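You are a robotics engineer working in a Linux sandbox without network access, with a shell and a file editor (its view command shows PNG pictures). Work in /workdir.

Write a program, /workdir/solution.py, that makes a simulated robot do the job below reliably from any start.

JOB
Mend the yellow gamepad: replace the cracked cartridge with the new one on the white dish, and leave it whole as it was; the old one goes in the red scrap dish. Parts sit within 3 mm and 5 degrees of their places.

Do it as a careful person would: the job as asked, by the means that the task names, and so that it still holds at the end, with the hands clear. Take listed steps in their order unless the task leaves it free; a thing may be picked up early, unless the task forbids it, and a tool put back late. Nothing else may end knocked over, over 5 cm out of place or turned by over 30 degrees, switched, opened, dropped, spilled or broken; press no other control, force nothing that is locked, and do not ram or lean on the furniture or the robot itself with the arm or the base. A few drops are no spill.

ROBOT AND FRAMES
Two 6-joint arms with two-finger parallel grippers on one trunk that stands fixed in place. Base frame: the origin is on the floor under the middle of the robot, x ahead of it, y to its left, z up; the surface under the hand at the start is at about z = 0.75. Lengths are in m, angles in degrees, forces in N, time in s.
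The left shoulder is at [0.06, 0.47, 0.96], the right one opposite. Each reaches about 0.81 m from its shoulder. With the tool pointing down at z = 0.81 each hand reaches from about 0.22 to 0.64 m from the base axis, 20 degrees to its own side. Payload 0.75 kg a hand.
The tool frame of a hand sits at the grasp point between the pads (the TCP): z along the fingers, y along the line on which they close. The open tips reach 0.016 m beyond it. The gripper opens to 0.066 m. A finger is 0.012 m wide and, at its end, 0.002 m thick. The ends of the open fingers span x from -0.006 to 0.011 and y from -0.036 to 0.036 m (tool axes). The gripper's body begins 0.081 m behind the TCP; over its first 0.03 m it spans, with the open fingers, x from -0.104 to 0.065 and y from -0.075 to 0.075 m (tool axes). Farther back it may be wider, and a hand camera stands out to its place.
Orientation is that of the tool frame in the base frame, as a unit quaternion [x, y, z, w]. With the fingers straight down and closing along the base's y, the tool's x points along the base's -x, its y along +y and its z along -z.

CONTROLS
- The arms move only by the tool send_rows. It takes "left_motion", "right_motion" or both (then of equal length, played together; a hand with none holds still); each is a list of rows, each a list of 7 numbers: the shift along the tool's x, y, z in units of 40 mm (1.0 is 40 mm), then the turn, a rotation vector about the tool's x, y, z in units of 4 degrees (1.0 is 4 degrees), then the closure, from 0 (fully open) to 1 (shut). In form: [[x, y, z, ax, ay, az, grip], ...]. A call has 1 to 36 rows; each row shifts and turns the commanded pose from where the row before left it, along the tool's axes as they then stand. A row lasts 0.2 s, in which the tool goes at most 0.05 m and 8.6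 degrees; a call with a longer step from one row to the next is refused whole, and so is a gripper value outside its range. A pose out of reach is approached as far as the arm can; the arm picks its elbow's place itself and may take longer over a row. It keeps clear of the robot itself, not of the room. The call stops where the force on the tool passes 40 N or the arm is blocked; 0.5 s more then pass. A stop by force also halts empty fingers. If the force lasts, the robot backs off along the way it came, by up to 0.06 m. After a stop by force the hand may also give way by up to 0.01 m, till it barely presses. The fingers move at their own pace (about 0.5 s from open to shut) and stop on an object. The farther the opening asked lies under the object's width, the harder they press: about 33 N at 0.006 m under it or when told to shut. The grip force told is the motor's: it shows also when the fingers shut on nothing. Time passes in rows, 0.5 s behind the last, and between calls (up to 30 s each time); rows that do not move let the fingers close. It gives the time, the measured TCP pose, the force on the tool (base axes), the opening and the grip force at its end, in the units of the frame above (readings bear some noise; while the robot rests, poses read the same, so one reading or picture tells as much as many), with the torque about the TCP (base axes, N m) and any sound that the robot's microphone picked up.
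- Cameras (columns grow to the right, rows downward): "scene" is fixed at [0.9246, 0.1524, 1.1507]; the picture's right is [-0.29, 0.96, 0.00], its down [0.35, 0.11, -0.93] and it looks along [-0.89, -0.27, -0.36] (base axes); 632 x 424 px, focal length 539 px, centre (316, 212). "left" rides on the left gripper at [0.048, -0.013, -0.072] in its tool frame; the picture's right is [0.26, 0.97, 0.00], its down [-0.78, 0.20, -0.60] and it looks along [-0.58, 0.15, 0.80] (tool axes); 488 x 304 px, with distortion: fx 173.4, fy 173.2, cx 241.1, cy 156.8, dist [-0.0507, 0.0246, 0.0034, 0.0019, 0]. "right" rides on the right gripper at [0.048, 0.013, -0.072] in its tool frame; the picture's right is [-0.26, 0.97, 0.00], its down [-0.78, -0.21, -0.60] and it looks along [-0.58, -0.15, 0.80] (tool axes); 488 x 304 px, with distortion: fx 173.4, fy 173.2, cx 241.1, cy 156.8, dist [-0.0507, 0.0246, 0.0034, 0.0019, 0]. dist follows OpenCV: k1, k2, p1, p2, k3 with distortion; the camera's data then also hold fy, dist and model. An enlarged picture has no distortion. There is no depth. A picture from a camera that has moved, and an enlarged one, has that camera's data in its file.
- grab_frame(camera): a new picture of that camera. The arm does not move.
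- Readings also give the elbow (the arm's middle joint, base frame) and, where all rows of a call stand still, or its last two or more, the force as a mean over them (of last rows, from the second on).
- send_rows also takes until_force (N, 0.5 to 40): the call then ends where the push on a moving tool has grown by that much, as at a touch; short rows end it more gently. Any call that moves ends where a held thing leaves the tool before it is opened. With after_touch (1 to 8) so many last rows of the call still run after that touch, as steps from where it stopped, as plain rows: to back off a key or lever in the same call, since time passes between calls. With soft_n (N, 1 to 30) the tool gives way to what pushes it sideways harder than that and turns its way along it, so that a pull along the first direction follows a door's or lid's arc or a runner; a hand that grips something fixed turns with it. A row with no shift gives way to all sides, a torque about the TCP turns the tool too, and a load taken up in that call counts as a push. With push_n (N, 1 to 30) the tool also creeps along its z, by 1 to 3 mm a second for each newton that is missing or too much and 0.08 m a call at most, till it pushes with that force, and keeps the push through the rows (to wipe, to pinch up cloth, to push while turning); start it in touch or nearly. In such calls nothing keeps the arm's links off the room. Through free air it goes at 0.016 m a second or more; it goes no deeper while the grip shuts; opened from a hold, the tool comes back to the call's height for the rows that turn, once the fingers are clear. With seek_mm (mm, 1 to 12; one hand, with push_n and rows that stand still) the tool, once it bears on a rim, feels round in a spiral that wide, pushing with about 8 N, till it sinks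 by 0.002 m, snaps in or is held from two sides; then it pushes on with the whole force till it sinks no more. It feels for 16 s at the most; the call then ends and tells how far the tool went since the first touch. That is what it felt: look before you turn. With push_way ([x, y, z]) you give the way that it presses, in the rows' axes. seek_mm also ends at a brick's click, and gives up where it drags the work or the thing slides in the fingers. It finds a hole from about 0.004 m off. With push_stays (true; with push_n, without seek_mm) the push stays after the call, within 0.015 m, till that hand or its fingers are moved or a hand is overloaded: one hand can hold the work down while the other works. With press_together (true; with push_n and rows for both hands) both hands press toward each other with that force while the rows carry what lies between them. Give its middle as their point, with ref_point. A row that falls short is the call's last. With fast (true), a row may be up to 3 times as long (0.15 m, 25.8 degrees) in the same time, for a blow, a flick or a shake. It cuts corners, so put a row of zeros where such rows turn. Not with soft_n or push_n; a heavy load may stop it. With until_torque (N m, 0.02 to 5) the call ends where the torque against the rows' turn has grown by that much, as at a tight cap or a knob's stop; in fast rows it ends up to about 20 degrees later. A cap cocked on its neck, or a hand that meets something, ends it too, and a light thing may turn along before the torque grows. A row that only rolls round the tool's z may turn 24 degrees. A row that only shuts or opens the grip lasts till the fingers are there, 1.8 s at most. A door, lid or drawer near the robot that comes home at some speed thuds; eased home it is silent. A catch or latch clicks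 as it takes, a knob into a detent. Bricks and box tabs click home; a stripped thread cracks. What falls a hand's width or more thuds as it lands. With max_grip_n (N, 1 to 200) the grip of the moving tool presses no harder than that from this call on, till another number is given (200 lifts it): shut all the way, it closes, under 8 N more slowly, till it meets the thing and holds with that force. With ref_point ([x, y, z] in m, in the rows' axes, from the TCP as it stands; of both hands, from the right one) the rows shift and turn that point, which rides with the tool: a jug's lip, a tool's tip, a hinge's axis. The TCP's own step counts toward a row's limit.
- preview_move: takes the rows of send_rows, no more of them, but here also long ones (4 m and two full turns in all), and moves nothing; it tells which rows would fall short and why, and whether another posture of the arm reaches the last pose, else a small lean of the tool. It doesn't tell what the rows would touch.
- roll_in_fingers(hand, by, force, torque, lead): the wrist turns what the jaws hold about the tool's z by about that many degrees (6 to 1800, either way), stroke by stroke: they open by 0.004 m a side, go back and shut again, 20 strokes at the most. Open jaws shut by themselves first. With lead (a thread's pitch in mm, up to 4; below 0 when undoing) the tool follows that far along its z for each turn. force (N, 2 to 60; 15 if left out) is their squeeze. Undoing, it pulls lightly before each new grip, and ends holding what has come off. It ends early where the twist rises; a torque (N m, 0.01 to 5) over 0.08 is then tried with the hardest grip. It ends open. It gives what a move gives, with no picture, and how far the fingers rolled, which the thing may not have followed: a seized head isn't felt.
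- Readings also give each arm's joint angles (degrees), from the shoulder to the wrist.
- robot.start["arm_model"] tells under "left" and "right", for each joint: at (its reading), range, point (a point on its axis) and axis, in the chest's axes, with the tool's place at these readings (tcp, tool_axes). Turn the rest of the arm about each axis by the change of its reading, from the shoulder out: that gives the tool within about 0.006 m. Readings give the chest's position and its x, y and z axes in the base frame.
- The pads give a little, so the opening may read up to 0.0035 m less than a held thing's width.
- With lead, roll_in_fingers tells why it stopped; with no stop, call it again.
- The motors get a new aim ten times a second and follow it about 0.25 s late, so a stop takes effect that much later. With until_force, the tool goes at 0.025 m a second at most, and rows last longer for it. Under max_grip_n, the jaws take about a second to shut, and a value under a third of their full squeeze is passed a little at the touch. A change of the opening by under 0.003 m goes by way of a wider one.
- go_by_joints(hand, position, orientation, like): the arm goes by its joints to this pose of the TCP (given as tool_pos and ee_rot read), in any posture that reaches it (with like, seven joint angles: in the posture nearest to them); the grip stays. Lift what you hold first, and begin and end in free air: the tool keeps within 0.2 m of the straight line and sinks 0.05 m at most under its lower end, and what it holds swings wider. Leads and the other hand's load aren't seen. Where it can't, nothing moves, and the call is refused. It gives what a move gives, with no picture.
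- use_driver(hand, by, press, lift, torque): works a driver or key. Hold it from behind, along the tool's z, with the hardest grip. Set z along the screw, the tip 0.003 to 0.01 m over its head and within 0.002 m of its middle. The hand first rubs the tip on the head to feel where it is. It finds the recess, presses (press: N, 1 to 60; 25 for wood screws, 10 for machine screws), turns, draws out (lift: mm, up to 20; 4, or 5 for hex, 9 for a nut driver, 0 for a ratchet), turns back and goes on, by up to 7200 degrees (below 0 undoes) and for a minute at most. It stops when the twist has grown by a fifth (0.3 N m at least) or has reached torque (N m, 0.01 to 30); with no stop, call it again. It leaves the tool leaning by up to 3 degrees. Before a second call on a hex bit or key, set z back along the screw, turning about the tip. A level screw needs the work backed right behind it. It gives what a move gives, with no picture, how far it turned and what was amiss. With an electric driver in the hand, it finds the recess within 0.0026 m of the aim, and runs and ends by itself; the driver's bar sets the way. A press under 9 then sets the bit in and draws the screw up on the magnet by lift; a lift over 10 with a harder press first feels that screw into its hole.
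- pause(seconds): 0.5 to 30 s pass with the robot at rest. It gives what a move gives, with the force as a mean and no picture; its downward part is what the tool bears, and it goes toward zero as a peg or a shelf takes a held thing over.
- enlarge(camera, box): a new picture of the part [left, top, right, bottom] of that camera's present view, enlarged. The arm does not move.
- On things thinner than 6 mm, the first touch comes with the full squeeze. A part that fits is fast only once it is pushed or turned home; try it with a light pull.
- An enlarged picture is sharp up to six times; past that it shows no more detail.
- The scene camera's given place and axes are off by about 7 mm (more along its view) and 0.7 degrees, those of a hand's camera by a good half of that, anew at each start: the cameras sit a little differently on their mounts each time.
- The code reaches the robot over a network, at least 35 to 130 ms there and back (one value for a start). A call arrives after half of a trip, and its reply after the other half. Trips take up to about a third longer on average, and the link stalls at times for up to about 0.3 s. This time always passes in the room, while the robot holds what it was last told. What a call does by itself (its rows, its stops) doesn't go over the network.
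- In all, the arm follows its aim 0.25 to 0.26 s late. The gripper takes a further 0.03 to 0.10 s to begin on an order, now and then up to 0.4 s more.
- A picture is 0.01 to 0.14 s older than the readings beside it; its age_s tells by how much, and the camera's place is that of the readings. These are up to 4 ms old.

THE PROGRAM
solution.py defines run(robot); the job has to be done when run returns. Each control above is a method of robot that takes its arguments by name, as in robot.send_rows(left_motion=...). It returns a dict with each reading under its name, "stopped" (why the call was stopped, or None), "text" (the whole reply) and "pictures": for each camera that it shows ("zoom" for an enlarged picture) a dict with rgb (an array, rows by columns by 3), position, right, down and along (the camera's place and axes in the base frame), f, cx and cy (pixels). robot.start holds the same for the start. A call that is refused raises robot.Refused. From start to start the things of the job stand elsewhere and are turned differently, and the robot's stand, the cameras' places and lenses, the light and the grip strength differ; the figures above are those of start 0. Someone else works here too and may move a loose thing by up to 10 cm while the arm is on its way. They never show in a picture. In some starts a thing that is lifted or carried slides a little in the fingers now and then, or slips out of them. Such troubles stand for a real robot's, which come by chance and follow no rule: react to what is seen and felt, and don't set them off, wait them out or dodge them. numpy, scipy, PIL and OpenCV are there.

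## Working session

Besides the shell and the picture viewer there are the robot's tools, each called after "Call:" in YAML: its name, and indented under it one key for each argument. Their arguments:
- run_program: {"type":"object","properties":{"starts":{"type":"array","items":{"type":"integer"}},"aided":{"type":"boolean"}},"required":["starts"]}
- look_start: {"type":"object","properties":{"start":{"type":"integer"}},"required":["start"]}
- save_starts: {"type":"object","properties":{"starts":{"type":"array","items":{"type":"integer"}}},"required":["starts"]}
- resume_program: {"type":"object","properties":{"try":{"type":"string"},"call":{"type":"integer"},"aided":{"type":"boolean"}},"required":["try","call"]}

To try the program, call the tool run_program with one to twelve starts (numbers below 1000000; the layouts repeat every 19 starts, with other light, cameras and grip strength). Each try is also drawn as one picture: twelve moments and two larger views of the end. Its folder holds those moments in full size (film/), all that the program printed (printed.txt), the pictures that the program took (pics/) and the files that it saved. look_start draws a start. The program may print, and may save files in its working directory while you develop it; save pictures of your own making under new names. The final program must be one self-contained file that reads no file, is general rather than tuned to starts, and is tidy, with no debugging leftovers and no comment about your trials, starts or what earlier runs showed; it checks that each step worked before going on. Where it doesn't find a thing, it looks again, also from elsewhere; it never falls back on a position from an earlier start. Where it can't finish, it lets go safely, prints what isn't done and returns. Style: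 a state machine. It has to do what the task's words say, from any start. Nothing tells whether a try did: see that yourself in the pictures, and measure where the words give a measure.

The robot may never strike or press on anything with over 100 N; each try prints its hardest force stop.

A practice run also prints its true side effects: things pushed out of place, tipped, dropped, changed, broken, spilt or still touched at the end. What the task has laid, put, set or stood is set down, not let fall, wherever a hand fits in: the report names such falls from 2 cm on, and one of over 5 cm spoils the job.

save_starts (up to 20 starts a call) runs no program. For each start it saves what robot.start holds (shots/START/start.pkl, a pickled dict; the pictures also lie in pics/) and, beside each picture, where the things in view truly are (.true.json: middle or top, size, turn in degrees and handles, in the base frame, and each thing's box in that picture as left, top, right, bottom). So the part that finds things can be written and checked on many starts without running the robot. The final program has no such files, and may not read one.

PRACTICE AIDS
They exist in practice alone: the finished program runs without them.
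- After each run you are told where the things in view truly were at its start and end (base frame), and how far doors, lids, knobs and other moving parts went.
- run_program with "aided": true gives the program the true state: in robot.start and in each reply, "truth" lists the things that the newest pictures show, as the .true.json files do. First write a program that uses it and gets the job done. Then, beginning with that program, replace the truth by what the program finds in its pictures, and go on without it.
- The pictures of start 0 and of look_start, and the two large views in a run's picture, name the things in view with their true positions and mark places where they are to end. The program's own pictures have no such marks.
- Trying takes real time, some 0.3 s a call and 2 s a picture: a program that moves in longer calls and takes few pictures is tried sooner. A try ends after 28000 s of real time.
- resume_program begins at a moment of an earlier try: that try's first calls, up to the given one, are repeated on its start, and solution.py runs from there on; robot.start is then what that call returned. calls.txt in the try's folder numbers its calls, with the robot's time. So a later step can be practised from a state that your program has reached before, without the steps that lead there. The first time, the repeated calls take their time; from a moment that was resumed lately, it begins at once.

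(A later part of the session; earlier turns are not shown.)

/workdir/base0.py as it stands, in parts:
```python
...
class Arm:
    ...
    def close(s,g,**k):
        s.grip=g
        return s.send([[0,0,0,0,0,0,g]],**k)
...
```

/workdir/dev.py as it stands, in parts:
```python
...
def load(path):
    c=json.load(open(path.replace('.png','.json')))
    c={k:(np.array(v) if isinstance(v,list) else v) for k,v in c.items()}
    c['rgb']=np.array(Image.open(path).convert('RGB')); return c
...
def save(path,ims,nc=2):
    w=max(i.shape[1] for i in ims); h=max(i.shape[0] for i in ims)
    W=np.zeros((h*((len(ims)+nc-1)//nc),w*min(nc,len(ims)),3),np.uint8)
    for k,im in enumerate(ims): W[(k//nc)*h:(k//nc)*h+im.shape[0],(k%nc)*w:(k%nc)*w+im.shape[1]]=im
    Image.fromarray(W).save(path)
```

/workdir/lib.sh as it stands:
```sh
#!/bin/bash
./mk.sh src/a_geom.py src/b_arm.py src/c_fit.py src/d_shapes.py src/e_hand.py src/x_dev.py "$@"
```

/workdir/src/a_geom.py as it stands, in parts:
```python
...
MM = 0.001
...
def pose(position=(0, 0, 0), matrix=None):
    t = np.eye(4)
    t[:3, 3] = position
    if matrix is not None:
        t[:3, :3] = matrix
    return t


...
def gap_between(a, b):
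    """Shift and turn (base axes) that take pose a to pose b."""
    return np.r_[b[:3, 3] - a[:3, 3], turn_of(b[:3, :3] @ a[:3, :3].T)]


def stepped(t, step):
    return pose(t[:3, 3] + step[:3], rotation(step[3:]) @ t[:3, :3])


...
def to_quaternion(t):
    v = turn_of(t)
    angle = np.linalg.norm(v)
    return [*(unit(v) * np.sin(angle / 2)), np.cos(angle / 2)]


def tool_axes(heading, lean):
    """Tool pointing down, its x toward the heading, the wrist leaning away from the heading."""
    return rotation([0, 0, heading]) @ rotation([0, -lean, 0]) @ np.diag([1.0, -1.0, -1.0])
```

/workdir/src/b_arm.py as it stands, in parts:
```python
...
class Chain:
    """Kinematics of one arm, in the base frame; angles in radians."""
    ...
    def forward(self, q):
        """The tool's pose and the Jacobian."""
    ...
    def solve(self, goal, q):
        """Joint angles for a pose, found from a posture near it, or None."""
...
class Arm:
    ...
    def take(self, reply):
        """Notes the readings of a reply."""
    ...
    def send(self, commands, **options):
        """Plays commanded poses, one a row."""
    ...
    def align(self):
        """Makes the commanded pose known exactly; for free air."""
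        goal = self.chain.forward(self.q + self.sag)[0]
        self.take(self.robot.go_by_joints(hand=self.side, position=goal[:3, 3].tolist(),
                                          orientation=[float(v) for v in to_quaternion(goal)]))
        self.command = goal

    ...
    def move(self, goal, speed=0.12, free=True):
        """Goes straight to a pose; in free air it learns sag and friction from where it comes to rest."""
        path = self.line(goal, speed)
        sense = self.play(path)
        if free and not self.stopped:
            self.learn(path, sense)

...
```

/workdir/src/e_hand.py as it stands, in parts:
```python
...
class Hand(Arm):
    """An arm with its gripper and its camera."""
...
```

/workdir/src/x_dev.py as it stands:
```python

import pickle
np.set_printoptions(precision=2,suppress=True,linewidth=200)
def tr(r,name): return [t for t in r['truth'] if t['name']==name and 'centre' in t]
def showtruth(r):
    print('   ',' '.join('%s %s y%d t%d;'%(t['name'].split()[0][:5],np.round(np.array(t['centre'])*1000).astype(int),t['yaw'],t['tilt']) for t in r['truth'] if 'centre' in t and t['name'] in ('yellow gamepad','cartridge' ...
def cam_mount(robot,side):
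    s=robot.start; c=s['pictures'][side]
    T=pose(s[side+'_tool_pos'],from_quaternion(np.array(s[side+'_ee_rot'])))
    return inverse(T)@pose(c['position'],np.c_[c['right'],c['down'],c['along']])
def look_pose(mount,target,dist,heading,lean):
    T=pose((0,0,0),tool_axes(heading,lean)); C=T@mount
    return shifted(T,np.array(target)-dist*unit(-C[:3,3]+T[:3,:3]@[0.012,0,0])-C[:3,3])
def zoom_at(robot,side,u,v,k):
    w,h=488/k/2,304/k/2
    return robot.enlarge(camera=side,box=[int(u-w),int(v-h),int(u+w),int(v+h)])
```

Call:
run_program:
  starts: [3]
  aided: true

```text
start 3: the program ran to its end; ended at 73 s after 75 calls; force stops 0; side effects: none; picture: runs/017_start3/film.png
truly, at the start (base frame, m): yellow gamepad middle [0.328, -0.185, 0.765], turned -92.0 degrees; cartridge middle [0.44, -0.024, 0.764], turned -166.0 degrees; stick cover middle [0.333, -0.185, 0.781], turned -92.0 degrees; thumb grip middle [0.334, -0.163, 0.796], turned -92.0 degrees; thumb grip middle [0.333, -0.207, 0.796], turned -92.0 degrees; red scrap dish top [0.323, -0.026, 0.754], turned -81.0 degrees; red scrap dish middle [0.323, -0.026, 0.758], turned -81.0 degrees; white dish middle [0.448, -0.188, 0.754], turned -90.0 degrees; iron's power key middle [0.578, -0.334, 0.772], slid to -0.0 (shut 0.0, open 0.002); service card middle [0.519, -0.225, 0.79], turned -90.0 degrees; cordless soldering iron middle [0.578, -0.333, 0.762], turned -90.0 degrees; soldering tray middle [0.615, -0.34, 0.757], turned -90.0 degrees; kitchen scale middle [0.66, -0.08, 0.759], turned -90.0 degrees; green circuit board middle [0.642, -0.39, 0.756], turned -90.0 degrees
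truly, at the end (base frame, m): yellow gamepad middle [0.328, -0.185, 0.765], turned -92.0 degrees; cartridge middle [0.44, -0.024, 0.764], turned -166.0 degrees; stick cover middle [0.333, -0.185, 0.781], turned -92.0 degrees; thumb grip middle [0.334, -0.163, 0.796], turned -92.0 degrees; thumb grip middle [0.333, -0.207, 0.796], turned -92.0 degrees; red scrap dish top [0.323, -0.026, 0.754], turned -81.0 degrees; white dish middle [0.448, -0.188, 0.754], turned -90.0 degrees; red scrap dish middle [0.323, -0.026, 0.758], turned -81.0 degrees; service card middle [0.519, -0.225, 0.79], turned -90.0 degrees; cordless soldering iron middle [0.578, -0.333, 0.762], turned -90.0 degrees; iron's power key middle [0.578, -0.334, 0.772], slid to -0.0 (shut 0.0, open 0.002); soldering tray middle [0.615, -0.34, 0.757], turned -90.0 degrees; kitchen scale middle [0.66, -0.08, 0.759], turned -90.0 degrees; green circuit board middle [0.642, -0.39, 0.756], turned -90.0 degrees; solder reel middle [0.729, -0.278, 0.762], turned -130.0 degrees; blue circuit board middle [0.735, -0.36, 0.753], turned -90.0 degrees
truly, parts that move: iron's power key slides from 0 (shut) to 2 (open) mm: -0 at the start, -0 to -0 on the way, -0 at the end
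 short [-0.06  0.04  0.36  0.4   0.04 -0.59]
4 2 read [ 0.88 -0.47 -0.15] seen [ 0.91 -1.05 -0.42] 0.94 padrot [-0.12 -0.01 -0.03] dq [ 0.03  0.05  0.36  0.45  0.08 -0.59] short [ 0.06  0.05 -0.1   0.02 -0.1   0.11]
4 3 read [-0.97  0.14  0.19] seen [-1.25  0.27  0.43] 0.95 padrot [-0.18  0.08 -0.05] dq [ 0.02  0.04 -0.16  0.01 -0.09  0.16] short [-0.03 -0.06  0.11 -0.22 -0.    0.15]
5 0 read [-0.16  0.18  0.91] seen [-0.12  0.25  0.93] 0.93 padrot [-0.07  0.   -0.02] dq [-0.06  1.46  0.46  0.66 -1.66 -0.93] short [ 0.09  0.1   0.05 -0.22 -0.17  0.39]
5 1 read [ 0.93  0.44 -0.3 ] seen [ 0.69  0.37 -0.39] 0.94 padrot [ 0.01 -0.07 -0.01] dq [ 0.08  0.06  0.17 -0.03 -0.34  0.16] short [ 0.03  0.   -0.04  0.39  0.06 -0.24]
5 2 read [-0.23  0.54  0.68] seen [-0.41  0.7   0.53] 0.93 padrot [-0.06 -0.01 -0.02] dq [-0.03 -0.06  0.07  0.53 -0.06 -0.45] short [ 0.13  0.1  -0.04 -0.4   0.08  0.43]
5 3 read [ 0.75 -0.48  0.12] seen [ 0.96 -0.67  0.29] 0.94 padrot [ 0.03 -0.03 -0.04] dq [ 0.14  0.07 -0.07 -0.53  0.21  0.58] short [ 0.03  0.1  -0.11  0.08 -0.08 -0.12]
6 0 read [-0.34 -0.82  0.44] seen [0.51 0.26 0.94] 0.94 padrot [-0.08  0.19 -0.04] dq [ 5.32  2.8  -7.33 -3.27  2.9   8.58] short [-0.18  0.09 -0.    0.25 -0.08 -0.29]
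6 1 read [ 0.47 -0.03  0.2 ] seen [0.62 0.05 0.46] 0.91 padrot [-0.04  0.06 -0.01] dq [-0.01  0.24 -0.15  0.23  0.12 -0.05] short [ 0.01 -0.01  0.11  0.22 -0.3   0.02]
6 2 read [-0.4   0.87  0.4 ] seen [-0.74  0.76  0.3 ] 0.93 padrot [-0.06  0.15  0.  ] dq [ 0.07 -0.02  0.22  0.2  -0.52  0.02] short [ 0.07 -0.03  0.12 -0.09 -0.01 -0.14]
6 3 read [ 0.82 -0.88 -0.6 ] seen [ 0.78 -1.   -0.75] 0.94 padrot [-0.02  0.19 -0.06] dq [-0.   -0.03  0.09 -0.04  0.12 -0.24] short [-0.01 -0.   -0.12  0.07 -0.09  0.26]
7 0 read [ 0.31  0.47 -0.18] seen [0.36 0.81 0.03] 0.91 padrot [-0.17  0.11  0.03] dq [-0.06  1.35  0.22  0.86 -1.68 -0.67] short [ 0.03 -0.03  0.03  0.15  0.01 -0.38]
7 1 read [ 0.54  0.09 -0.37] seen [ 0.23 -0.07 -0.53] 0.92 padrot [-0.16  0.15 -0.05] dq [ 0.16 -0.02  0.02 -0.14  0.   -0.14] short [-0.01 -0.02 -0.02  0.27  0.    0.07]
7 2 read [-0.33  0.15 -0.22] seen [-0.53  0.25  0.04] 0.91 padrot [-0.22  0.17  0.02] dq [-0.07 -0.06  0.    0.3   0.04  0.09] short [-0.06 -0.04  0.    0.08  0.14 -0.23]
7 3 read [-0.2   0.05  0.07] seen [ 0.11 -0.13 -0.02] 0.93 padrot [-0.16  0.15 -0.03] dq [-0.07 -0.01  0.    0.06  0.17 -0.29] short [-0.07  0.02 -0.02  0.15  0.1  -0.29]
[-0.02 -0.82 -0.27  0.17 -0.13 -0.05] [0.15 0.69 0.43 0.19 0.25 0.23]
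```

```bash
cd /workdir && cat runs/017_start3/printed.txt
```

```text
calib 0.9709090909090909 [1.62 4.11 0.78]
0 0 read [ 1.52  0.9  -1.24] seen [ 0.92  0.7  -1.7 ] 0.94 padrot [-0.14 -0.1  -0.03] dq [-2.79  0.22  5.29  3.06 -6.18 -5.59] short [ 0.22 -0.26  0.16  0.28 -0.24 -0.18]
0 1 read [0.78 0.11 0.12] seen [ 0.79 -0.02 -0.04] 0.94 padrot [-0.11  0.01 -0.02] dq [ 0.23 -0.38  0.19 -0.06 -0.2   0.12] short [ 0.01  0.2  -0.31  0.09  0.38 -0.12]
0 2 read [-0.34  0.41  0.53] seen [-0.39  0.47  0.65] 0.94 padrot [-0.08  0.02 -0.04] dq [-0.06  0.23 -0.39  0.2   0.54 -0.25] short [-0.02 -0.01  0.17  0.15 -0.18 -0.12]
0 3 read [-0.69 -0.1  -0.  ] seen [-0.71 -0.13  0.04] 0.95 padrot [-0.09  0.01 -0.04] dq [-0.03 -0.    0.21  0.22 -0.21 -0.18] short [-0.03 -0.05  0.05 -0.19  0.02  0.42]
1 0 read [ 1.28  0.36 -0.35] seen [ 1.07  0.41 -0.39] 0.93 padrot [ 0.03 -0.05 -0.01] dq [-0.04  1.45  0.41  0.74 -1.72 -0.72] short [ 0.22  0.03 -0.15 -0.15  0.07  0.28]
1 1 read [-2.1   1.62  1.26] seen [-1.74  1.9   1.15] 0.92 padrot [-0.23  0.17 -0.05] dq [ 0.16 -0.04 -0.02  0.06 -0.06 -0.01] short [-0.11  0.01  0.26 -0.02  0.19 -0.1 ]
1 2 read [-1.06  0.68 -0.07] seen [-1.47  0.58  0.04] 0.95 padrot [-0.15  0.1  -0.03] dq [ 0.01  0.11 -0.02 -0.45  0.61  0.51] short [-0.   -0.15  0.19 -0.2   0.02  0.18]
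1 3 read [ 0.43  0.26 -1.13] seen [ 0.42  0.4  -1.17] 0.94 padrot [ 0.02 -0.08 -0.02] dq [-0.08 -0.2   0.33 -0.04 -0.14 -0.09] short [-0.05 -0.15 -0.02  0.3   0.2  -0.45]
2 0 read [ 0.38  0.11 -0.66] seen [ 1.26  0.89 -0.01] 0.93 padrot [-0.06  0.17 -0.07] dq [ 5.28  2.41 -7.03 -3.    2.96  8.14] short [ 0.09 -0.13  0.07 -0.09 -0.13 -0.06]
2 1 read [ 0.22  0.95 -0.65] seen [ 0.44  0.97 -0.64] 0.93 padrot [ 0.05  0.13 -0.03] dq [ 0.22  0.07 -0.12 -0.07  0.07  0.16] short [ 0.02 -0.14  0.1   0.29  0.07 -0.48]
2 2 read [-0.47  0.53 -0.23] seen [-1.04  0.47 -0.03] 0.94 padrot [-0.04  0.12 -0.02] dq [ 0.01 -0.15  0.15  0.46 -0.05 -0.68] short [ 0.   -0.09  0.07 -0.03  0.11  0.24]
2 3 read [ 0.63 -1.16 -1.2 ] seen [ 0.75 -1.01 -1.29] 0.93 padrot [-0.09  0.15 -0.03] dq [-0.03 -0.1   0.11 -0.14  0.13  0.28] short [-0.02 -0.09 -0.13 -0.1  -0.02  0.11]
3 0 read [-0.44 -0.43 -0.42] seen [-0.64 -0.57 -0.37] 0.91 padrot [-0.15  0.16 -0.03] dq [ 0.01  1.28  0.16  0.54 -1.57 -0.67] short [ 0.03 -0.1   0.02 -0.39 -0.02  0.41]
3 1 read [-0.63 -0.35 -0.15] seen [-0.63 -0.32 -0.16] 0.92 padrot [-0.15  0.13 -0.04] dq [ 0.02 -0.08 -0.   -0.48  0.02  0.48] short [-0.   -0.05  0.   -0.35  0.05  0.38]
3 2 read [ 0.45 -1.42 -0.86] seen [ 0.6  -1.13 -0.84] 0.92 padrot [-0.17  0.16 -0.03] dq [ 0.02 -0.07  0.02 -0.39  0.01  0.42] short [ 0.03 -0.03 -0.19 -0.42 -0.02  0.51]
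3 3 read [ 0.58 -0.19 -0.08] seen [ 0.71 -0.27 -0.2 ] 0.92 padrot [-0.14  0.16 -0.05] dq [ 0.07 -0.03 -0.2  -0.43  0.02  0.55] short [ 0.07 -0.    0.01 -0.02 -0.18  0.35]
4 0 read [ 0.52 -0.19 -0.08] seen [-0.11 -1.63 -0.58] 0.94 padrot [-0.15 -0.04 -0.01] dq [-5.21 -5.57  6.55  1.8   0.08 -6.39] short [ 0.07  0.03 -0.08 -0.09 -0.03  0.12]
4 1 read [-1.36  2.35  1.6 ] seen [-0.94  2.99  1.67] 0.94 padrot [-0.14  0.03  0.05] dq [-0.1  -0.02 -0.14 -0.23 -0.04  0.  ] short [-0.06  0.04  0.36  0.4   0.04 -0.59]
4 2 read [ 0.88 -0.47 -0.15] seen [ 0.91 -1.05 -0.42] 0.94 padrot [-0.12 -0.01 -0.03] dq [ 0.03  0.05  0.36  0.45  0.08 -0.59] short [ 0.06  0.05 -0.1   0.02 -0.1   0.11]
4 3 read [-0.97  0.14  0.19] seen [-1.25  0.27  0.43] 0.95 padrot [-0.18  0.08 -0.05] dq [ 0.02  0.04 -0.16  0.01 -0.09  0.16] short [-0.03 -0.06  0.11 -0.22 -0.    0.15]
5 0 read [-0.16  0.18  0.91] seen [-0.12  0.25  0.93] 0.93 padrot [-0.07  0.   -0.02] dq [-0.06  1.46  0.46  0.66 -1.66 -0.93] short [ 0.09  0.1   0.05 -0.22 -0.17  0.39]
5 1 read [ 0.93  0.44 -0.3 ] seen [ 0.69  0.37 -0.39] 0.94 padrot [ 0.01 -0.07 -0.01] dq [ 0.08  0.06  0.17 -0.03 -0.34  0.16] short [ 0.03  0.   -0.04  0.39  0.06 -0.24]
5 2 read [-0.23  0.54  0.68] seen [-0.41  0.7   0.53] 0.93 padrot [-0.06 -0.01 -0.02] dq [-0.03 -0.06  0.07  0.53 -0.06 -0.45] short [ 0.13  0.1  -0.04 -0.4   0.08  0.43]
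5 3 read [ 0.75 -0.48  0.12] seen [ 0.96 -0.67  0.29] 0.94 padrot [ 0.03 -0.03 -0.04] dq [ 0.14  0.07 -0.07 -0.53  0.21  0.58] short [ 0.03  0.1  -0.11  0.08 -0.08 -0.12]
6 0 read [-0.34 -0.82  0.44] seen [0.51 0.26 0.94] 0.94 padrot [-0.08  0.19 -0.04] dq [ 5.32  2.8  -7.33 -3.27  2.9   8.58] short [-0.18  0.09 -0.    0.25 -0.08 -0.29]
6 1 read [ 0.47 -0.03  0.2 ] seen [0.62 0.05 0.46] 0.91 padrot [-0.04  0.06 -0.01] dq [-0.01  0.24 -0.15  0.23  0.12 -0.05] short [ 0.01 -0.01  0.11  0.22 -0.3   0.02]
6 2 read [-0.4   0.87  0.4 ] seen [-0.74  0.76  0.3 ] 0.93 padrot [-0.06  0.15  0.  ] dq [ 0.07 -0.02  0.22  0.2  -0.52  0.02] short [ 0.07 -0.03  0.12 -0.09 -0.01 -0.14]
6 3 read [ 0.82 -0.88 -0.6 ] seen [ 0.78 -1.   -0.75] 0.94 padrot [-0.02  0.19 -0.06] dq [-0.   -0.03  0.09 -0.04  0.12 -0.24] short [-0.01 -0.   -0.12  0.07 -0.09  0.26]
7 0 read [ 0.31  0.47 -0.18] seen [0.36 0.81 0.03] 0.91 padrot [-0.17  0.11  0.03] dq [-0.06  1.35  0.22  0.86 -1.68 -0.67] short [ 0.03 -0.03  0.03  0.15  0.01 -0.38]
7 1 read [ 0.54  0.09 -0.37] seen [ 0.23 -0.07 -0.53] 0.92 padrot [-0.16  0.15 -0.05] dq [ 0.16 -0.02  0.02 -0.14  0.   -0.14] short [-0.01 -0.02 -0.02  0.27  0.    0.07]
7 2 read [-0.33  0.15 -0.22] seen [-0.53  0.25  0.04] 0.91 padrot [-0.22  0.17  0.02] dq [-0.07 -0.06  0.    0.3   0.04  0.09] short [-0.06 -0.04  0.    0.08  0.14 -0.23]
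7 3 read [-0.2   0.05  0.07] seen [ 0.11 -0.13 -0.02] 0.93 padrot [-0.16  0.15 -0.03] dq [-0.07 -0.01  0.    0.06  0.17 -0.29] short [-0.07  0.02 -0.02  0.15  0.1  -0.29]
[-0.02 -0.82 -0.27  0.17 -0.13 -0.05] [0.15 0.69 0.43 0.19 0.25 0.23]
```

```bash
cd /workdir && cat > tmp/e3.py <<'EOF'
def run(robot):
    heard=[]
    A={h:Hand(robot,h,heard) for h in ('right','left')}
    for a in A.values(): a.align()
    A['left'].move(pose([0.25,0.35,1.0],tool_axes(np.pi,0)),0.2)
    a=A['right']
    a.move(pose([0.33,-0.2,0.86],tool_axes(np.pi/2,np.radians(15))),0.2)
    a.sag=np.radians([0,-0.82,-0.27,0.1,-0.13,0]); q0=a.q.copy(); print(np.degrees(q0))
    out=open('out.txt','w')
    def go(tag,*offs):
        a.send([a.chain.forward(q0+a.sag+np.radians(o))[0] for o in offs]); print(tag,np.array(offs[-1]),np.degrees(a.q-q0),file=out)
    Z=np.zeros(6); E=np.eye(6)
    for i in range(4): go('A',Z)
    for i in range(6): go('B',Z+E[1]*0.001*(-1)**i)
    for i in range(8): go('C',E[1]*0.3*(-1)**i,Z)
    for i in range(16): go('E',E[3]*0.08*i)
    for i in range(16): go('F',E[3]*(1.2-0.08*i),E[3]*(1.2-0.08*i),E[3]*(1.2-0.08*i),E[3]*(1.2-0.08*i))
    out.close()
EOF
./lib.sh tmp/e3.py
```

```text
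593 solution.py
```

Call:
run_program:
  starts: [3]

```text
start 3: the program ran to its end; ended at 64 s after 54 calls; force stops 0; side effects: none; picture: runs/018_start3/film.png
truly, at the start (base frame, m): yellow gamepad middle [0.328, -0.185, 0.765], turned -92.0 degrees; cartridge middle [0.44, -0.024, 0.764], turned -166.0 degrees; stick cover middle [0.333, -0.185, 0.781], turned -92.0 degrees; thumb grip middle [0.334, -0.163, 0.796], turned -92.0 degrees; thumb grip middle [0.333, -0.207, 0.796], turned -92.0 degrees; red scrap dish top [0.323, -0.026, 0.754], turned -81.0 degrees; red scrap dish middle [0.323, -0.026, 0.758], turned -81.0 degrees; white dish middle [0.448, -0.188, 0.754], turned -90.0 degrees; iron's power key middle [0.578, -0.334, 0.772], slid to -0.0 (shut 0.0, open 0.002); service card middle [0.519, -0.225, 0.79], turned -90.0 degrees; cordless soldering iron middle [0.578, -0.333, 0.762], turned -90.0 degrees; soldering tray middle [0.615, -0.34, 0.757], turned -90.0 degrees; kitchen scale middle [0.66, -0.08, 0.759], turned -90.0 degrees; green circuit board middle [0.642, -0.39, 0.756], turned -90.0 degrees
truly, at the end (base frame, m): yellow gamepad middle [0.328, -0.185, 0.765], turned -92.0 degrees; cartridge middle [0.44, -0.024, 0.764], turned -166.0 degrees; stick cover middle [0.333, -0.185, 0.781], turned -92.0 degrees; thumb grip middle [0.334, -0.163, 0.796], turned -92.0 degrees; thumb grip middle [0.333, -0.207, 0.796], turned -92.0 degrees; red scrap dish top [0.323, -0.026, 0.754], turned -81.0 degrees; white dish middle [0.448, -0.188, 0.754], turned -90.0 degrees; red scrap dish middle [0.323, -0.026, 0.758], turned -81.0 degrees; service card middle [0.519, -0.225, 0.79], turned -90.0 degrees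; cordless soldering iron middle [0.578, -0.333, 0.762], turned -90.0 degrees; iron's power key middle [0.578, -0.334, 0.772], slid to -0.0 (shut 0.0, open 0.002); soldering tray middle [0.615, -0.34, 0.757], turned -90.0 degrees; kitchen scale middle [0.66, -0.08, 0.759], turned -90.0 degrees; green circuit board middle [0.642, -0.39, 0.756], turned -90.0 degrees; solder reel middle [0.729, -0.278, 0.762], turned -130.0 degrees; blue circuit board middle [0.735, -0.36, 0.753], turned -90.0 degrees
truly, parts that move: iron's power key slides from 0 (shut) to 2 (open) mm: -0 at the start, -0 to -0 on the way, -0 at the end
[ 38.96  10.58 118.68  17.09  42.35 116.9 ]
```

```bash
cd /workdir && cat runs/018_start3/out.txt | sed 's/  */ /g'
```

```text
A [0. 0. 0. 0. 0. 0.] [ 0.02 0. -0.02 -0.08 -0.01 0.1 ]
A [0. 0. 0. 0. 0. 0.] [ 0.01 -0. -0.03 -0.09 -0. 0.09]
A [0. 0. 0. 0. 0. 0.] [ 0.01 -0. -0.03 -0.09 -0. 0.09]
A [0. 0. 0. 0. 0. 0.] [ 0.01 -0. -0.03 -0.09 -0. 0.09]
B [0. 0. 0. 0. 0. 0.] [ 0.03 -0.03 -0. -0.08 -0.06 0.1 ]
B [ 0. -0. 0. 0. 0. 0.] [ 0.03 -0.03 -0. -0.08 -0.06 0.1 ]
B [0. 0. 0. 0. 0. 0.] [ 0.02 -0.02 -0.01 -0.08 -0.07 0.1 ]
B [ 0. -0. 0. 0. 0. 0.] [ 0.03 -0.03 0. -0.1 -0.09 0.1 ]
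B [0. 0. 0. 0. 0. 0.] [ 0.03 -0.05 0. -0.1 -0.09 0.1 ]
B [ 0. -0. 0. 0. 0. 0.] [ 0.03 -0.05 0. -0.1 -0.09 0.1 ]
C [0. 0. 0. 0. 0. 0.] [ 0.04 -0.04 -0. -0.09 -0.29 0.09]
C [0. 0. 0. 0. 0. 0.] [ 0.03 -0.05 -0. -0.09 -0.19 0.09]
C [0. 0. 0. 0. 0. 0.] [ 0.03 -0.06 0.01 -0.09 -0.28 0.09]
C [0. 0. 0. 0. 0. 0.] [ 0.03 -0.06 0.02 -0.1 -0.15 0.1 ]
C [0. 0. 0. 0. 0. 0.] [ 0.03 -0.06 0.01 -0.09 -0.28 0.09]
C [0. 0. 0. 0. 0. 0.] [ 0.04 -0.06 0.02 -0.09 -0.28 0.09]
C [0. 0. 0. 0. 0. 0.] [ 0.03 -0.07 0.03 -0.09 -0.27 0.09]
C [0. 0. 0. 0. 0. 0.] [ 0.04 -0.09 0.05 -0.09 -0.2 0.09]
E [0. 0. 0. 0. 0. 0.] [ 0.04 -0.09 0.05 -0.09 -0.2 0.09]
E [0. 0. 0. 0.08 0. 0. ] [ 0.04 -0.11 0.06 -0.08 -0.19 0.1 ]
E [0. 0. 0. 0.16 0. 0. ] [ 0.05 -0.12 0.07 -0.09 -0.21 0.1 ]
E [0. 0. 0. 0.24 0. 0. ] [ 0.05 -0.12 0.07 -0.09 -0.21 0.1 ]
E [0. 0. 0. 0.32 0. 0. ] [ 0.05 -0.12 0.07 -0.09 -0.21 0.1 ]
E [0. 0. 0. 0.4 0. 0. ] [ 0.05 -0.11 0.12 0.28 -0.19 0.07]
E [0. 0. 0. 0.48 0. 0. ] [ 0.05 -0.1 0.1 0.28 -0.2 0.07]
E [0. 0. 0. 0.56 0. 0. ] [ 0.05 -0.1 0.1 0.28 -0.2 0.07]
E [0. 0. 0. 0.64 0. 0. ] [ 0.05 -0.1 0.1 0.28 -0.2 0.07]
E [0. 0. 0. 0.72 0. 0. ] [ 0.03 -0.13 0.06 0.55 -0.1 0.11]
E [0. 0. 0. 0.8 0. 0. ] [ 0.03 -0.13 0.06 0.55 -0.1 0.11]
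E [0. 0. 0. 0.88 0. 0. ] [ 0.03 -0.13 0.06 0.55 -0.1 0.11]
E [0. 0. 0. 0.96 0. 0. ] [ 0.03 -0.13 0.06 0.55 -0.1 0.11]
E [0. 0. 0. 1.04 0. 0. ] [ 0.11 -0.13 0.06 0.5 -0.1 0.79]
E [0. 0. 0. 1.12 0. 0. ] [ 0.13 -0.13 0.04 0.49 -0.09 0.79]
E [0. 0. 0. 1.2 0. 0. ] [ 0.15 -0.13 0.03 0.83 -0.35 0.51]
F [0. 0. 0. 1.2 0. 0. ] [ 0.13 -0.14 0.06 0.9 -0.39 0.49]
F [0. 0. 0. 1.12 0. 0. ] [ 0.14 -0.15 0.09 0.97 -0.47 0.26]
F [0. 0. 0. 1.04 0. 0. ] [ 0.14 -0.15 0.11 0.97 -0.47 0.26]
F [0. 0. 0. 0.96 0. 0. ] [ 0.14 -0.15 0.11 0.97 -0.47 0.26]
F [0. 0. 0. 0.88 0. 0. ] [ 0.12 -0.15 0.15 1. -0.51 0.29]
F [0. 0. 0. 0.8 0. 0. ] [ 0.12 -0.16 0.16 1. -0.5 0.29]
F [0. 0. 0. 0.72 0. 0. ] [ 0.11 -0.16 0.18 0.7 -0.19 0.19]
F [0. 0. 0. 0.64 0. 0. ] [ 0.11 -0.15 0.14 0.69 -0.16 0.19]
F [0. 0. 0. 0.56 0. 0. ] [ 0.07 -0.14 0.13 0.7 -0.16 0.09]
F [0. 0. 0. 0.48 0. 0. ] [ 0.04 -0.13 0.13 0.76 -0.16 0.07]
F [0. 0. 0. 0.4 0. 0. ] [ 0.03 -0.14 0.14 0.78 -0.16 0.08]
F [0. 0. 0. 0.32 0. 0. ] [ 0.05 -0.17 0.19 0.42 -0.47 0.08]
F [0. 0. 0. 0.24 0. 0. ] [ 0.06 -0.17 0.19 0.01 -0.28 0.38]
F [0. 0. 0. 0.16 0. 0. ] [ 0.06 -0.16 0.15 0.01 -0.25 0.39]
F [0. 0. 0. 0.08 0. 0. ] [ 0.06 -0.14 0.09 -0.02 -0.19 0.35]
F [0. 0. 0. 0. 0. 0.] [ 0.07 -0.15 0.09 -0.01 -0.18 0.35]
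```

```bash
cd /workdir && cat > tmp/e3.py <<'EOF'
def run(robot):
    heard=[]
    A={h:Hand(robot,h,heard) for h in ('right','left')}
    for a in A.values(): a.align()
    A['left'].move(pose([0.25,0.35,1.0],tool_axes(np.pi,0)),0.2)
    a=A['right']
    a.move(pose([0.33,-0.2,0.86],tool_axes(np.pi/2,np.radians(15))),0.2)
    a.sag=np.radians([0,-0.82,-0.27,0.1,-0.13,0]); q0=a.q.copy(); print(np.degrees(q0))
    out=open('out.txt','w')
    def go(tag,o):
        g=a.chain.forward(q0+a.sag+np.radians(o))[0]
        like=np.insert(np.degrees(q0+a.sag+np.radians(o)),2,0)
        r=robot.go_by_joints(hand='right',position=g[:3,3].tolist(),orientation=[float(v) for v in to_quaternion(g)],**({'like':like.tolist()} if tag=='F' else {})); a.take(r); a.command=g
        print(tag,r['time_s'],np.array(o),np.degrees(a.q-q0),file=out)
    Z=np.zeros(6); E=np.eye(6)
    for i in range(16): go('E',E[3]*0.08*i)
    for i in range(16): go('F',E[3]*(1.2-0.08*i))
    for i in range(12): go('F',E[1]*(0.4+0.08*i))
    out.close()
EOF
./lib.sh tmp/e3.py
```

```text
594 solution.py
```

Call:
run_program:
  starts: [3]
  aided: true

```text
start 3: the program ran to its end; ended at 48 s after 48 calls; force stops 0; side effects: none; picture: runs/019_start3/film.png
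truly, at the start (base frame, m): yellow gamepad middle [0.328, -0.185, 0.765], turned -92.0 degrees; cartridge middle [0.44, -0.024, 0.764], turned -166.0 degrees; stick cover middle [0.333, -0.185, 0.781], turned -92.0 degrees; thumb grip middle [0.334, -0.163, 0.796], turned -92.0 degrees; thumb grip middle [0.333, -0.207, 0.796], turned -92.0 degrees; red scrap dish top [0.323, -0.026, 0.754], turned -81.0 degrees; red scrap dish middle [0.323, -0.026, 0.758], turned -81.0 degrees; white dish middle [0.448, -0.188, 0.754], turned -90.0 degrees; iron's power key middle [0.578, -0.334, 0.772], slid to -0.0 (shut 0.0, open 0.002); service card middle [0.519, -0.225, 0.79], turned -90.0 degrees; cordless soldering iron middle [0.578, -0.333, 0.762], turned -90.0 degrees; soldering tray middle [0.615, -0.34, 0.757], turned -90.0 degrees; kitchen scale middle [0.66, -0.08, 0.759], turned -90.0 degrees; green circuit board middle [0.642, -0.39, 0.756], turned -90.0 degrees
truly, at the end (base frame, m): yellow gamepad middle [0.328, -0.185, 0.765], turned -92.0 degrees; cartridge middle [0.44, -0.024, 0.764], turned -166.0 degrees; stick cover middle [0.333, -0.185, 0.781], turned -92.0 degrees; thumb grip middle [0.334, -0.163, 0.796], turned -92.0 degrees; thumb grip middle [0.333, -0.207, 0.796], turned -92.0 degrees; red scrap dish top [0.323, -0.026, 0.754], turned -81.0 degrees; white dish middle [0.448, -0.188, 0.754], turned -90.0 degrees; red scrap dish middle [0.323, -0.026, 0.758], turned -81.0 degrees; service card middle [0.519, -0.225, 0.79], turned -90.0 degrees; cordless soldering iron middle [0.578, -0.333, 0.762], turned -90.0 degrees; iron's power key middle [0.578, -0.334, 0.772], slid to -0.0 (shut 0.0, open 0.002); soldering tray middle [0.615,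 -0.34, 0.757], turned -90.0 degrees; kitchen scale middle [0.66, -0.08, 0.759], turned -90.0 degrees; green circuit board middle [0.642, -0.39, 0.756], turned -90.0 degrees; solder reel middle [0.729, -0.278, 0.762], turned -130.0 degrees; blue circuit board middle [0.735, -0.36, 0.753], turned -90.0 degrees
truly, parts that move: iron's power key slides from 0 (shut) to 2 (open) mm: -0 at the start, -0 to -0 on the way, -0 at the end
[ 38.99  10.55 118.75  17.33  42.28 116.91]
```

```bash
cd /workdir && cat runs/019_start3/out.txt | sed 's/  */ /g'
```

```text
E 10.2 [0. 0. 0. 0. 0. 0.] [-0. 0.02 -0.06 -0.03 0.1 0.08]
E 11.1 [0. 0. 0. 0.08 0. 0. ] [-0. 0.02 -0.06 -0.03 0.1 0.08]
E 11.9 [0. 0. 0. 0.16 0. 0. ] [-0.01 0.01 -0.07 -0.03 0.1 0.08]
E 12.8 [0. 0. 0. 0.24 0. 0. ] [-0. -0. -0.06 -0.04 0.08 0.08]
E 13.7 [0. 0. 0. 0.32 0. 0. ] [-0. 0.01 -0.07 -0.01 0.09 0.19]
E 14.6 [0. 0. 0. 0.4 0. 0. ] [-0. -0. -0.07 -0.01 0.1 0.19]
E 15.4 [0. 0. 0. 0.48 0. 0. ] [-0. -0. -0.07 -0.01 0.1 0.19]
E 16.3 [0. 0. 0. 0.56 0. 0. ] [-0.01 -0.04 -0.01 0.86 0.04 -0.13]
E 17.1 [0. 0. 0. 0.64 0. 0. ] [-0. -0.04 -0.01 0.77 0.05 -0.11]
E 18.0 [0. 0. 0. 0.72 0. 0. ] [-0. -0.04 -0.01 0.77 0.05 -0.11]
E 18.9 [0. 0. 0. 0.8 0. 0. ] [-0. -0.04 -0.01 0.77 0.05 -0.11]
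E 19.8 [0. 0. 0. 0.88 0. 0. ] [-0. -0.05 0.01 0.77 0.02 -0.11]
E 20.7 [0. 0. 0. 0.96 0. 0. ] [-0. -0.03 -0.02 0.74 0.04 0.28]
E 21.6 [0. 0. 0. 1.04 0. 0. ] [-0. -0.05 -0.01 0.75 0.03 0.27]
E 22.5 [0. 0. 0. 1.12 0. 0. ] [-0. -0.05 -0.01 0.75 0.04 0.49]
E 23.4 [0. 0. 0. 1.2 0. 0. ] [-0. -0.06 0. 0.75 0.03 0.49]
F 24.2 [0. 0. 0. 1.2 0. 0. ] [ 0.01 -0.07 -0.01 0.75 0.03 0.49]
F 25.1 [0. 0. 0. 1.12 0. 0. ] [ 0.01 -0.08 -0. 0.74 0.01 0.47]
F 25.9 [0. 0. 0. 1.04 0. 0. ] [ 0.01 -0.08 -0. 0.74 0.01 0.47]
F 26.8 [0. 0. 0. 0.96 0. 0. ] [ 0.03 -0.08 -0.01 0.68 0.01 0.49]
F 27.7 [0. 0. 0. 0.88 0. 0. ] [ 0.03 -0.09 0.02 0.69 -0.02 0.48]
F 28.6 [0. 0. 0. 0.8 0. 0. ] [ 0.03 -0.09 0.02 0.69 -0.02 0.48]
F 29.4 [0. 0. 0. 0.72 0. 0. ] [ 0.03 -0.09 0.03 0.76 -0.03 -0.15]
F 30.3 [0. 0. 0. 0.64 0. 0. ] [ 0.03 -0.09 0.03 0.76 -0.03 -0.15]
F 31.1 [0. 0. 0. 0.56 0. 0. ] [ 0.01 -0.1 0.04 0.78 -0.02 -0.11]
F 32.0 [0. 0. 0. 0.48 0. 0. ] [ 0.01 -0.1 0.04 0.78 -0.02 -0.11]
F 32.9 [0. 0. 0. 0.4 0. 0. ] [ 0.01 -0.1 0.04 0.78 -0.02 -0.11]
F 33.7 [0. 0. 0. 0.32 0. 0. ] [-0.03 -0.1 0.04 0.78 -0.02 -0.31]
F 34.6 [0. 0. 0. 0.24 0. 0. ] [-0.03 -0.13 0.07 0.45 -0.27 -0.25]
F 35.4 [0. 0. 0. 0.16 0. 0. ] [-0.01 -0.13 0.06 0.38 -0.27 -0.23]
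F 36.3 [0. 0. 0. 0.08 0. 0. ] [-0.04 -0.1 0.03 0.07 -0.1 -0.12]
F 37.1 [0. 0. 0. 0. 0. 0.] [-0.04 -0.1 0.03 0.07 -0.1 -0.12]
F 38.0 [0. 0.4 0. 0. 0. 0. ] [-0.03 -0.11 0.04 0.07 -0.13 -0.1 ]
F 38.9 [0. 0.48 0. 0. 0. 0. ] [-0.02 -0.09 0.05 0.08 -0.31 -0.11]
F 39.7 [0. 0.56 0. 0. 0. 0. ] [-0.04 -0.1 0.08 0.18 -0.29 -0.2 ]
F 40.6 [0. 0.64 0. 0. 0. 0. ] [-0.06 -0.03 0.11 0.24 -0.27 -0.22]
F 41.5 [0. 0.72 0. 0. 0. 0. ] [-0.06 -0. 0.12 0.26 -0.28 -0.3 ]
F 42.3 [0. 0.8 0. 0. 0. 0. ] [ 0.01 0.33 0.1 0.11 -0.05 -0.18]
F 43.2 [0. 0.88 0. 0. 0. 0. ] [ 0. 0.4 0.06 0.1 -0. -0.18]
F 44.0 [0. 0.96 0. 0. 0. 0. ] [ 0. 0.42 0.06 0.1 -0.01 -0.18]
F 44.9 [0. 1.04 0. 0. 0. 0. ] [-0.02 0.39 0.06 0.09 0.01 -0.18]
F 45.8 [0. 1.12 0. 0. 0. 0. ] [-0.01 0.46 0.05 0.09 -0.08 -0.19]
F 46.7 [0. 1.2 0. 0. 0. 0. ] [-0.01 0.48 0.05 0.09 -0.09 -0.19]
F 47.5 [0. 1.28 0. 0. 0. 0. ] [-0.03 0.54 0.07 0.08 -0.19 -0.19]
```

```bash
cd /workdir && cat > tmp/e3.py <<'EOF'
def run(robot):
    heard=[]
    A={h:Hand(robot,h,heard) for h in ('right','left')}
    for a in A.values(): a.align()
    A['left'].move(pose([0.25,0.35,1.0],tool_axes(np.pi,0)),0.2)
    a=A['right']
    a.move(pose([0.33,-0.2,0.88],tool_axes(np.pi/2,np.radians(15))),0.2)
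    a.sag=np.radians([0,-0.82,-0.27,0.1,-0.13,0]); q0=a.q.copy()
    rng=np.random.default_rng(0); log=[]
    back=np.radians([1.2,2.2,2,2,2,2])
    T0=a.chain.forward(q0+a.sag)[0]
    goals=[stepped(T0,np.r_[rng.uniform(-1.5,1.5,3)*MM,np.radians(rng.uniform(-1,1,3))]) for i in range(70)]
    goals+=goals[:10]
    for g in goals:
        q=a.chain.solve(g,q0); b=a.chain.forward(q-back)[0]
        a.send([b,b,b,g,g]); log.append((g,q,a.q.copy()))
    pickle.dump((log,a.chain.__dict__),open('log.pkl','wb'))
EOF
./lib.sh tmp/e3.py
```

```text
592 solution.py
```

Call:
run_program:
  starts: [3]
  aided: true

```text
start 3: the program ran to its end; ended at 144 s after 84 calls; force stops 0; side effects: none; picture: runs/020_start3/film.png
truly, at the start (base frame, m): yellow gamepad middle [0.328, -0.185, 0.765], turned -92.0 degrees; cartridge middle [0.44, -0.024, 0.764], turned -166.0 degrees; stick cover middle [0.333, -0.185, 0.781], turned -92.0 degrees; thumb grip middle [0.334, -0.163, 0.796], turned -92.0 degrees; thumb grip middle [0.333, -0.207, 0.796], turned -92.0 degrees; red scrap dish top [0.323, -0.026, 0.754], turned -81.0 degrees; red scrap dish middle [0.323, -0.026, 0.758], turned -81.0 degrees; white dish middle [0.448, -0.188, 0.754], turned -90.0 degrees; iron's power key middle [0.578, -0.334, 0.772], slid to -0.0 (shut 0.0, open 0.002); service card middle [0.519, -0.225, 0.79], turned -90.0 degrees; cordless soldering iron middle [0.578, -0.333, 0.762], turned -90.0 degrees; soldering tray middle [0.615, -0.34, 0.757], turned -90.0 degrees; kitchen scale middle [0.66, -0.08, 0.759], turned -90.0 degrees; green circuit board middle [0.642, -0.39, 0.756], turned -90.0 degrees
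truly, at the end (base frame, m): yellow gamepad middle [0.328, -0.185, 0.765], turned -92.0 degrees; cartridge middle [0.44, -0.024, 0.764], turned -166.0 degrees; stick cover middle [0.333, -0.185, 0.781], turned -92.0 degrees; thumb grip middle [0.334, -0.163, 0.796], turned -92.0 degrees; thumb grip middle [0.333, -0.207, 0.796], turned -92.0 degrees; red scrap dish top [0.323, -0.026, 0.754], turned -81.0 degrees; white dish middle [0.448, -0.188, 0.754], turned -90.0 degrees; service card middle [0.519, -0.225, 0.79], turned -90.0 degrees; red scrap dish middle [0.323, -0.026, 0.758], turned -81.0 degrees; cordless soldering iron middle [0.578, -0.333, 0.762], turned -90.0 degrees; iron's power key middle [0.578, -0.334, 0.772], slid to -0.0 (shut 0.0, open 0.002); soldering tray middle [0.615, -0.34, 0.757], turned -90.0 degrees; kitchen scale middle [0.66, -0.08, 0.759], turned -90.0 degrees; green circuit board middle [0.642, -0.39, 0.756], turned -90.0 degrees; solder reel middle [0.729, -0.278, 0.762], turned -130.0 degrees
truly, parts that move: iron's power key slides from 0 (shut) to 2 (open) mm: -0 at the start, -0 to -0 on the way, -0 at the end
```

```bash
cd /workdir && cat > tmp/t.py <<'EOF'
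import sys; sys.path.insert(0,'.')
from devfit import *
log,cd=pickle.load(open('runs/020_start3/log.pkl','rb'))
ch=Chain.__new__(Chain); ch.__dict__=cd
d=np.array([q-r for g,q,r in log]); m=d.mean(0); print('mean',np.degrees(m),'sd',np.degrees(d.std(0)))
print('repeat sd',np.degrees((d[70:]-d[:10]).std(0))/1.41)
T0=log[0][0]
C=np.array([gap_between(T0,g) for g,q,r in log]); Aa=np.array([gap_between(T0,ch.forward(r+m)[0]) for g,q,r in log])
k=np.r_[[1000]*3,[57.3]*3]; C*=k; Aa*=k; print('cart sd',(Aa-C).std(0)); print(np.corrcoef((Aa-C).T))
im=np.full((600,1800,3),255,np.uint8)
for j in range(6):
    for c,a in zip(C[:,j]-C[:,j].mean(),Aa[:,j]-C[:,j].mean()):
        s=70 if j<3 else 110
        cv2.circle(im,(int(j*300+150+c*s),int(150-a*s)),2,(0,0,200),-1)
Q=np.degrees([q for g,q,r in log]); R=np.degrees([r+m for g,q,r in log])
for j in range(6):
    s=130/np.abs(Q[:,j]-Q[:,j].mean()).max()
    for c,a in zip(Q[:,j]-Q[:,j].mean(),R[:,j]-Q[:,j].mean()): cv2.circle(im,(int(j*300+150+c*s),int(450-a*s)),2,(200,0,0),-1)
Image.fromarray(im).save('tmp/a.png')
EOF
python tmp/t.py
```

```text
mean [ 0.12 -0.1  -0.07  0.13  0.2   0.2 ] sd [0.1  0.13 0.18 0.17 0.18 0.23]
repeat sd [0.09 0.09 0.14 0.12 0.13 0.17]
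cart sd [0.64 0.59 0.59 0.12 0.13 0.13]
[[ 1.    0.14  0.33 -0.09 -0.22  0.05]
 [ 0.14  1.    0.12  0.07 -0.01 -0.09]
 [ 0.33  0.12  1.    0.34 -0.22  0.12]
 [-0.09  0.07  0.34  1.   -0.14  0.03]
 [-0.22 -0.01 -0.22 -0.14  1.   -0.33]
 [ 0.05 -0.09  0.12  0.03 -0.33  1.  ]]
```

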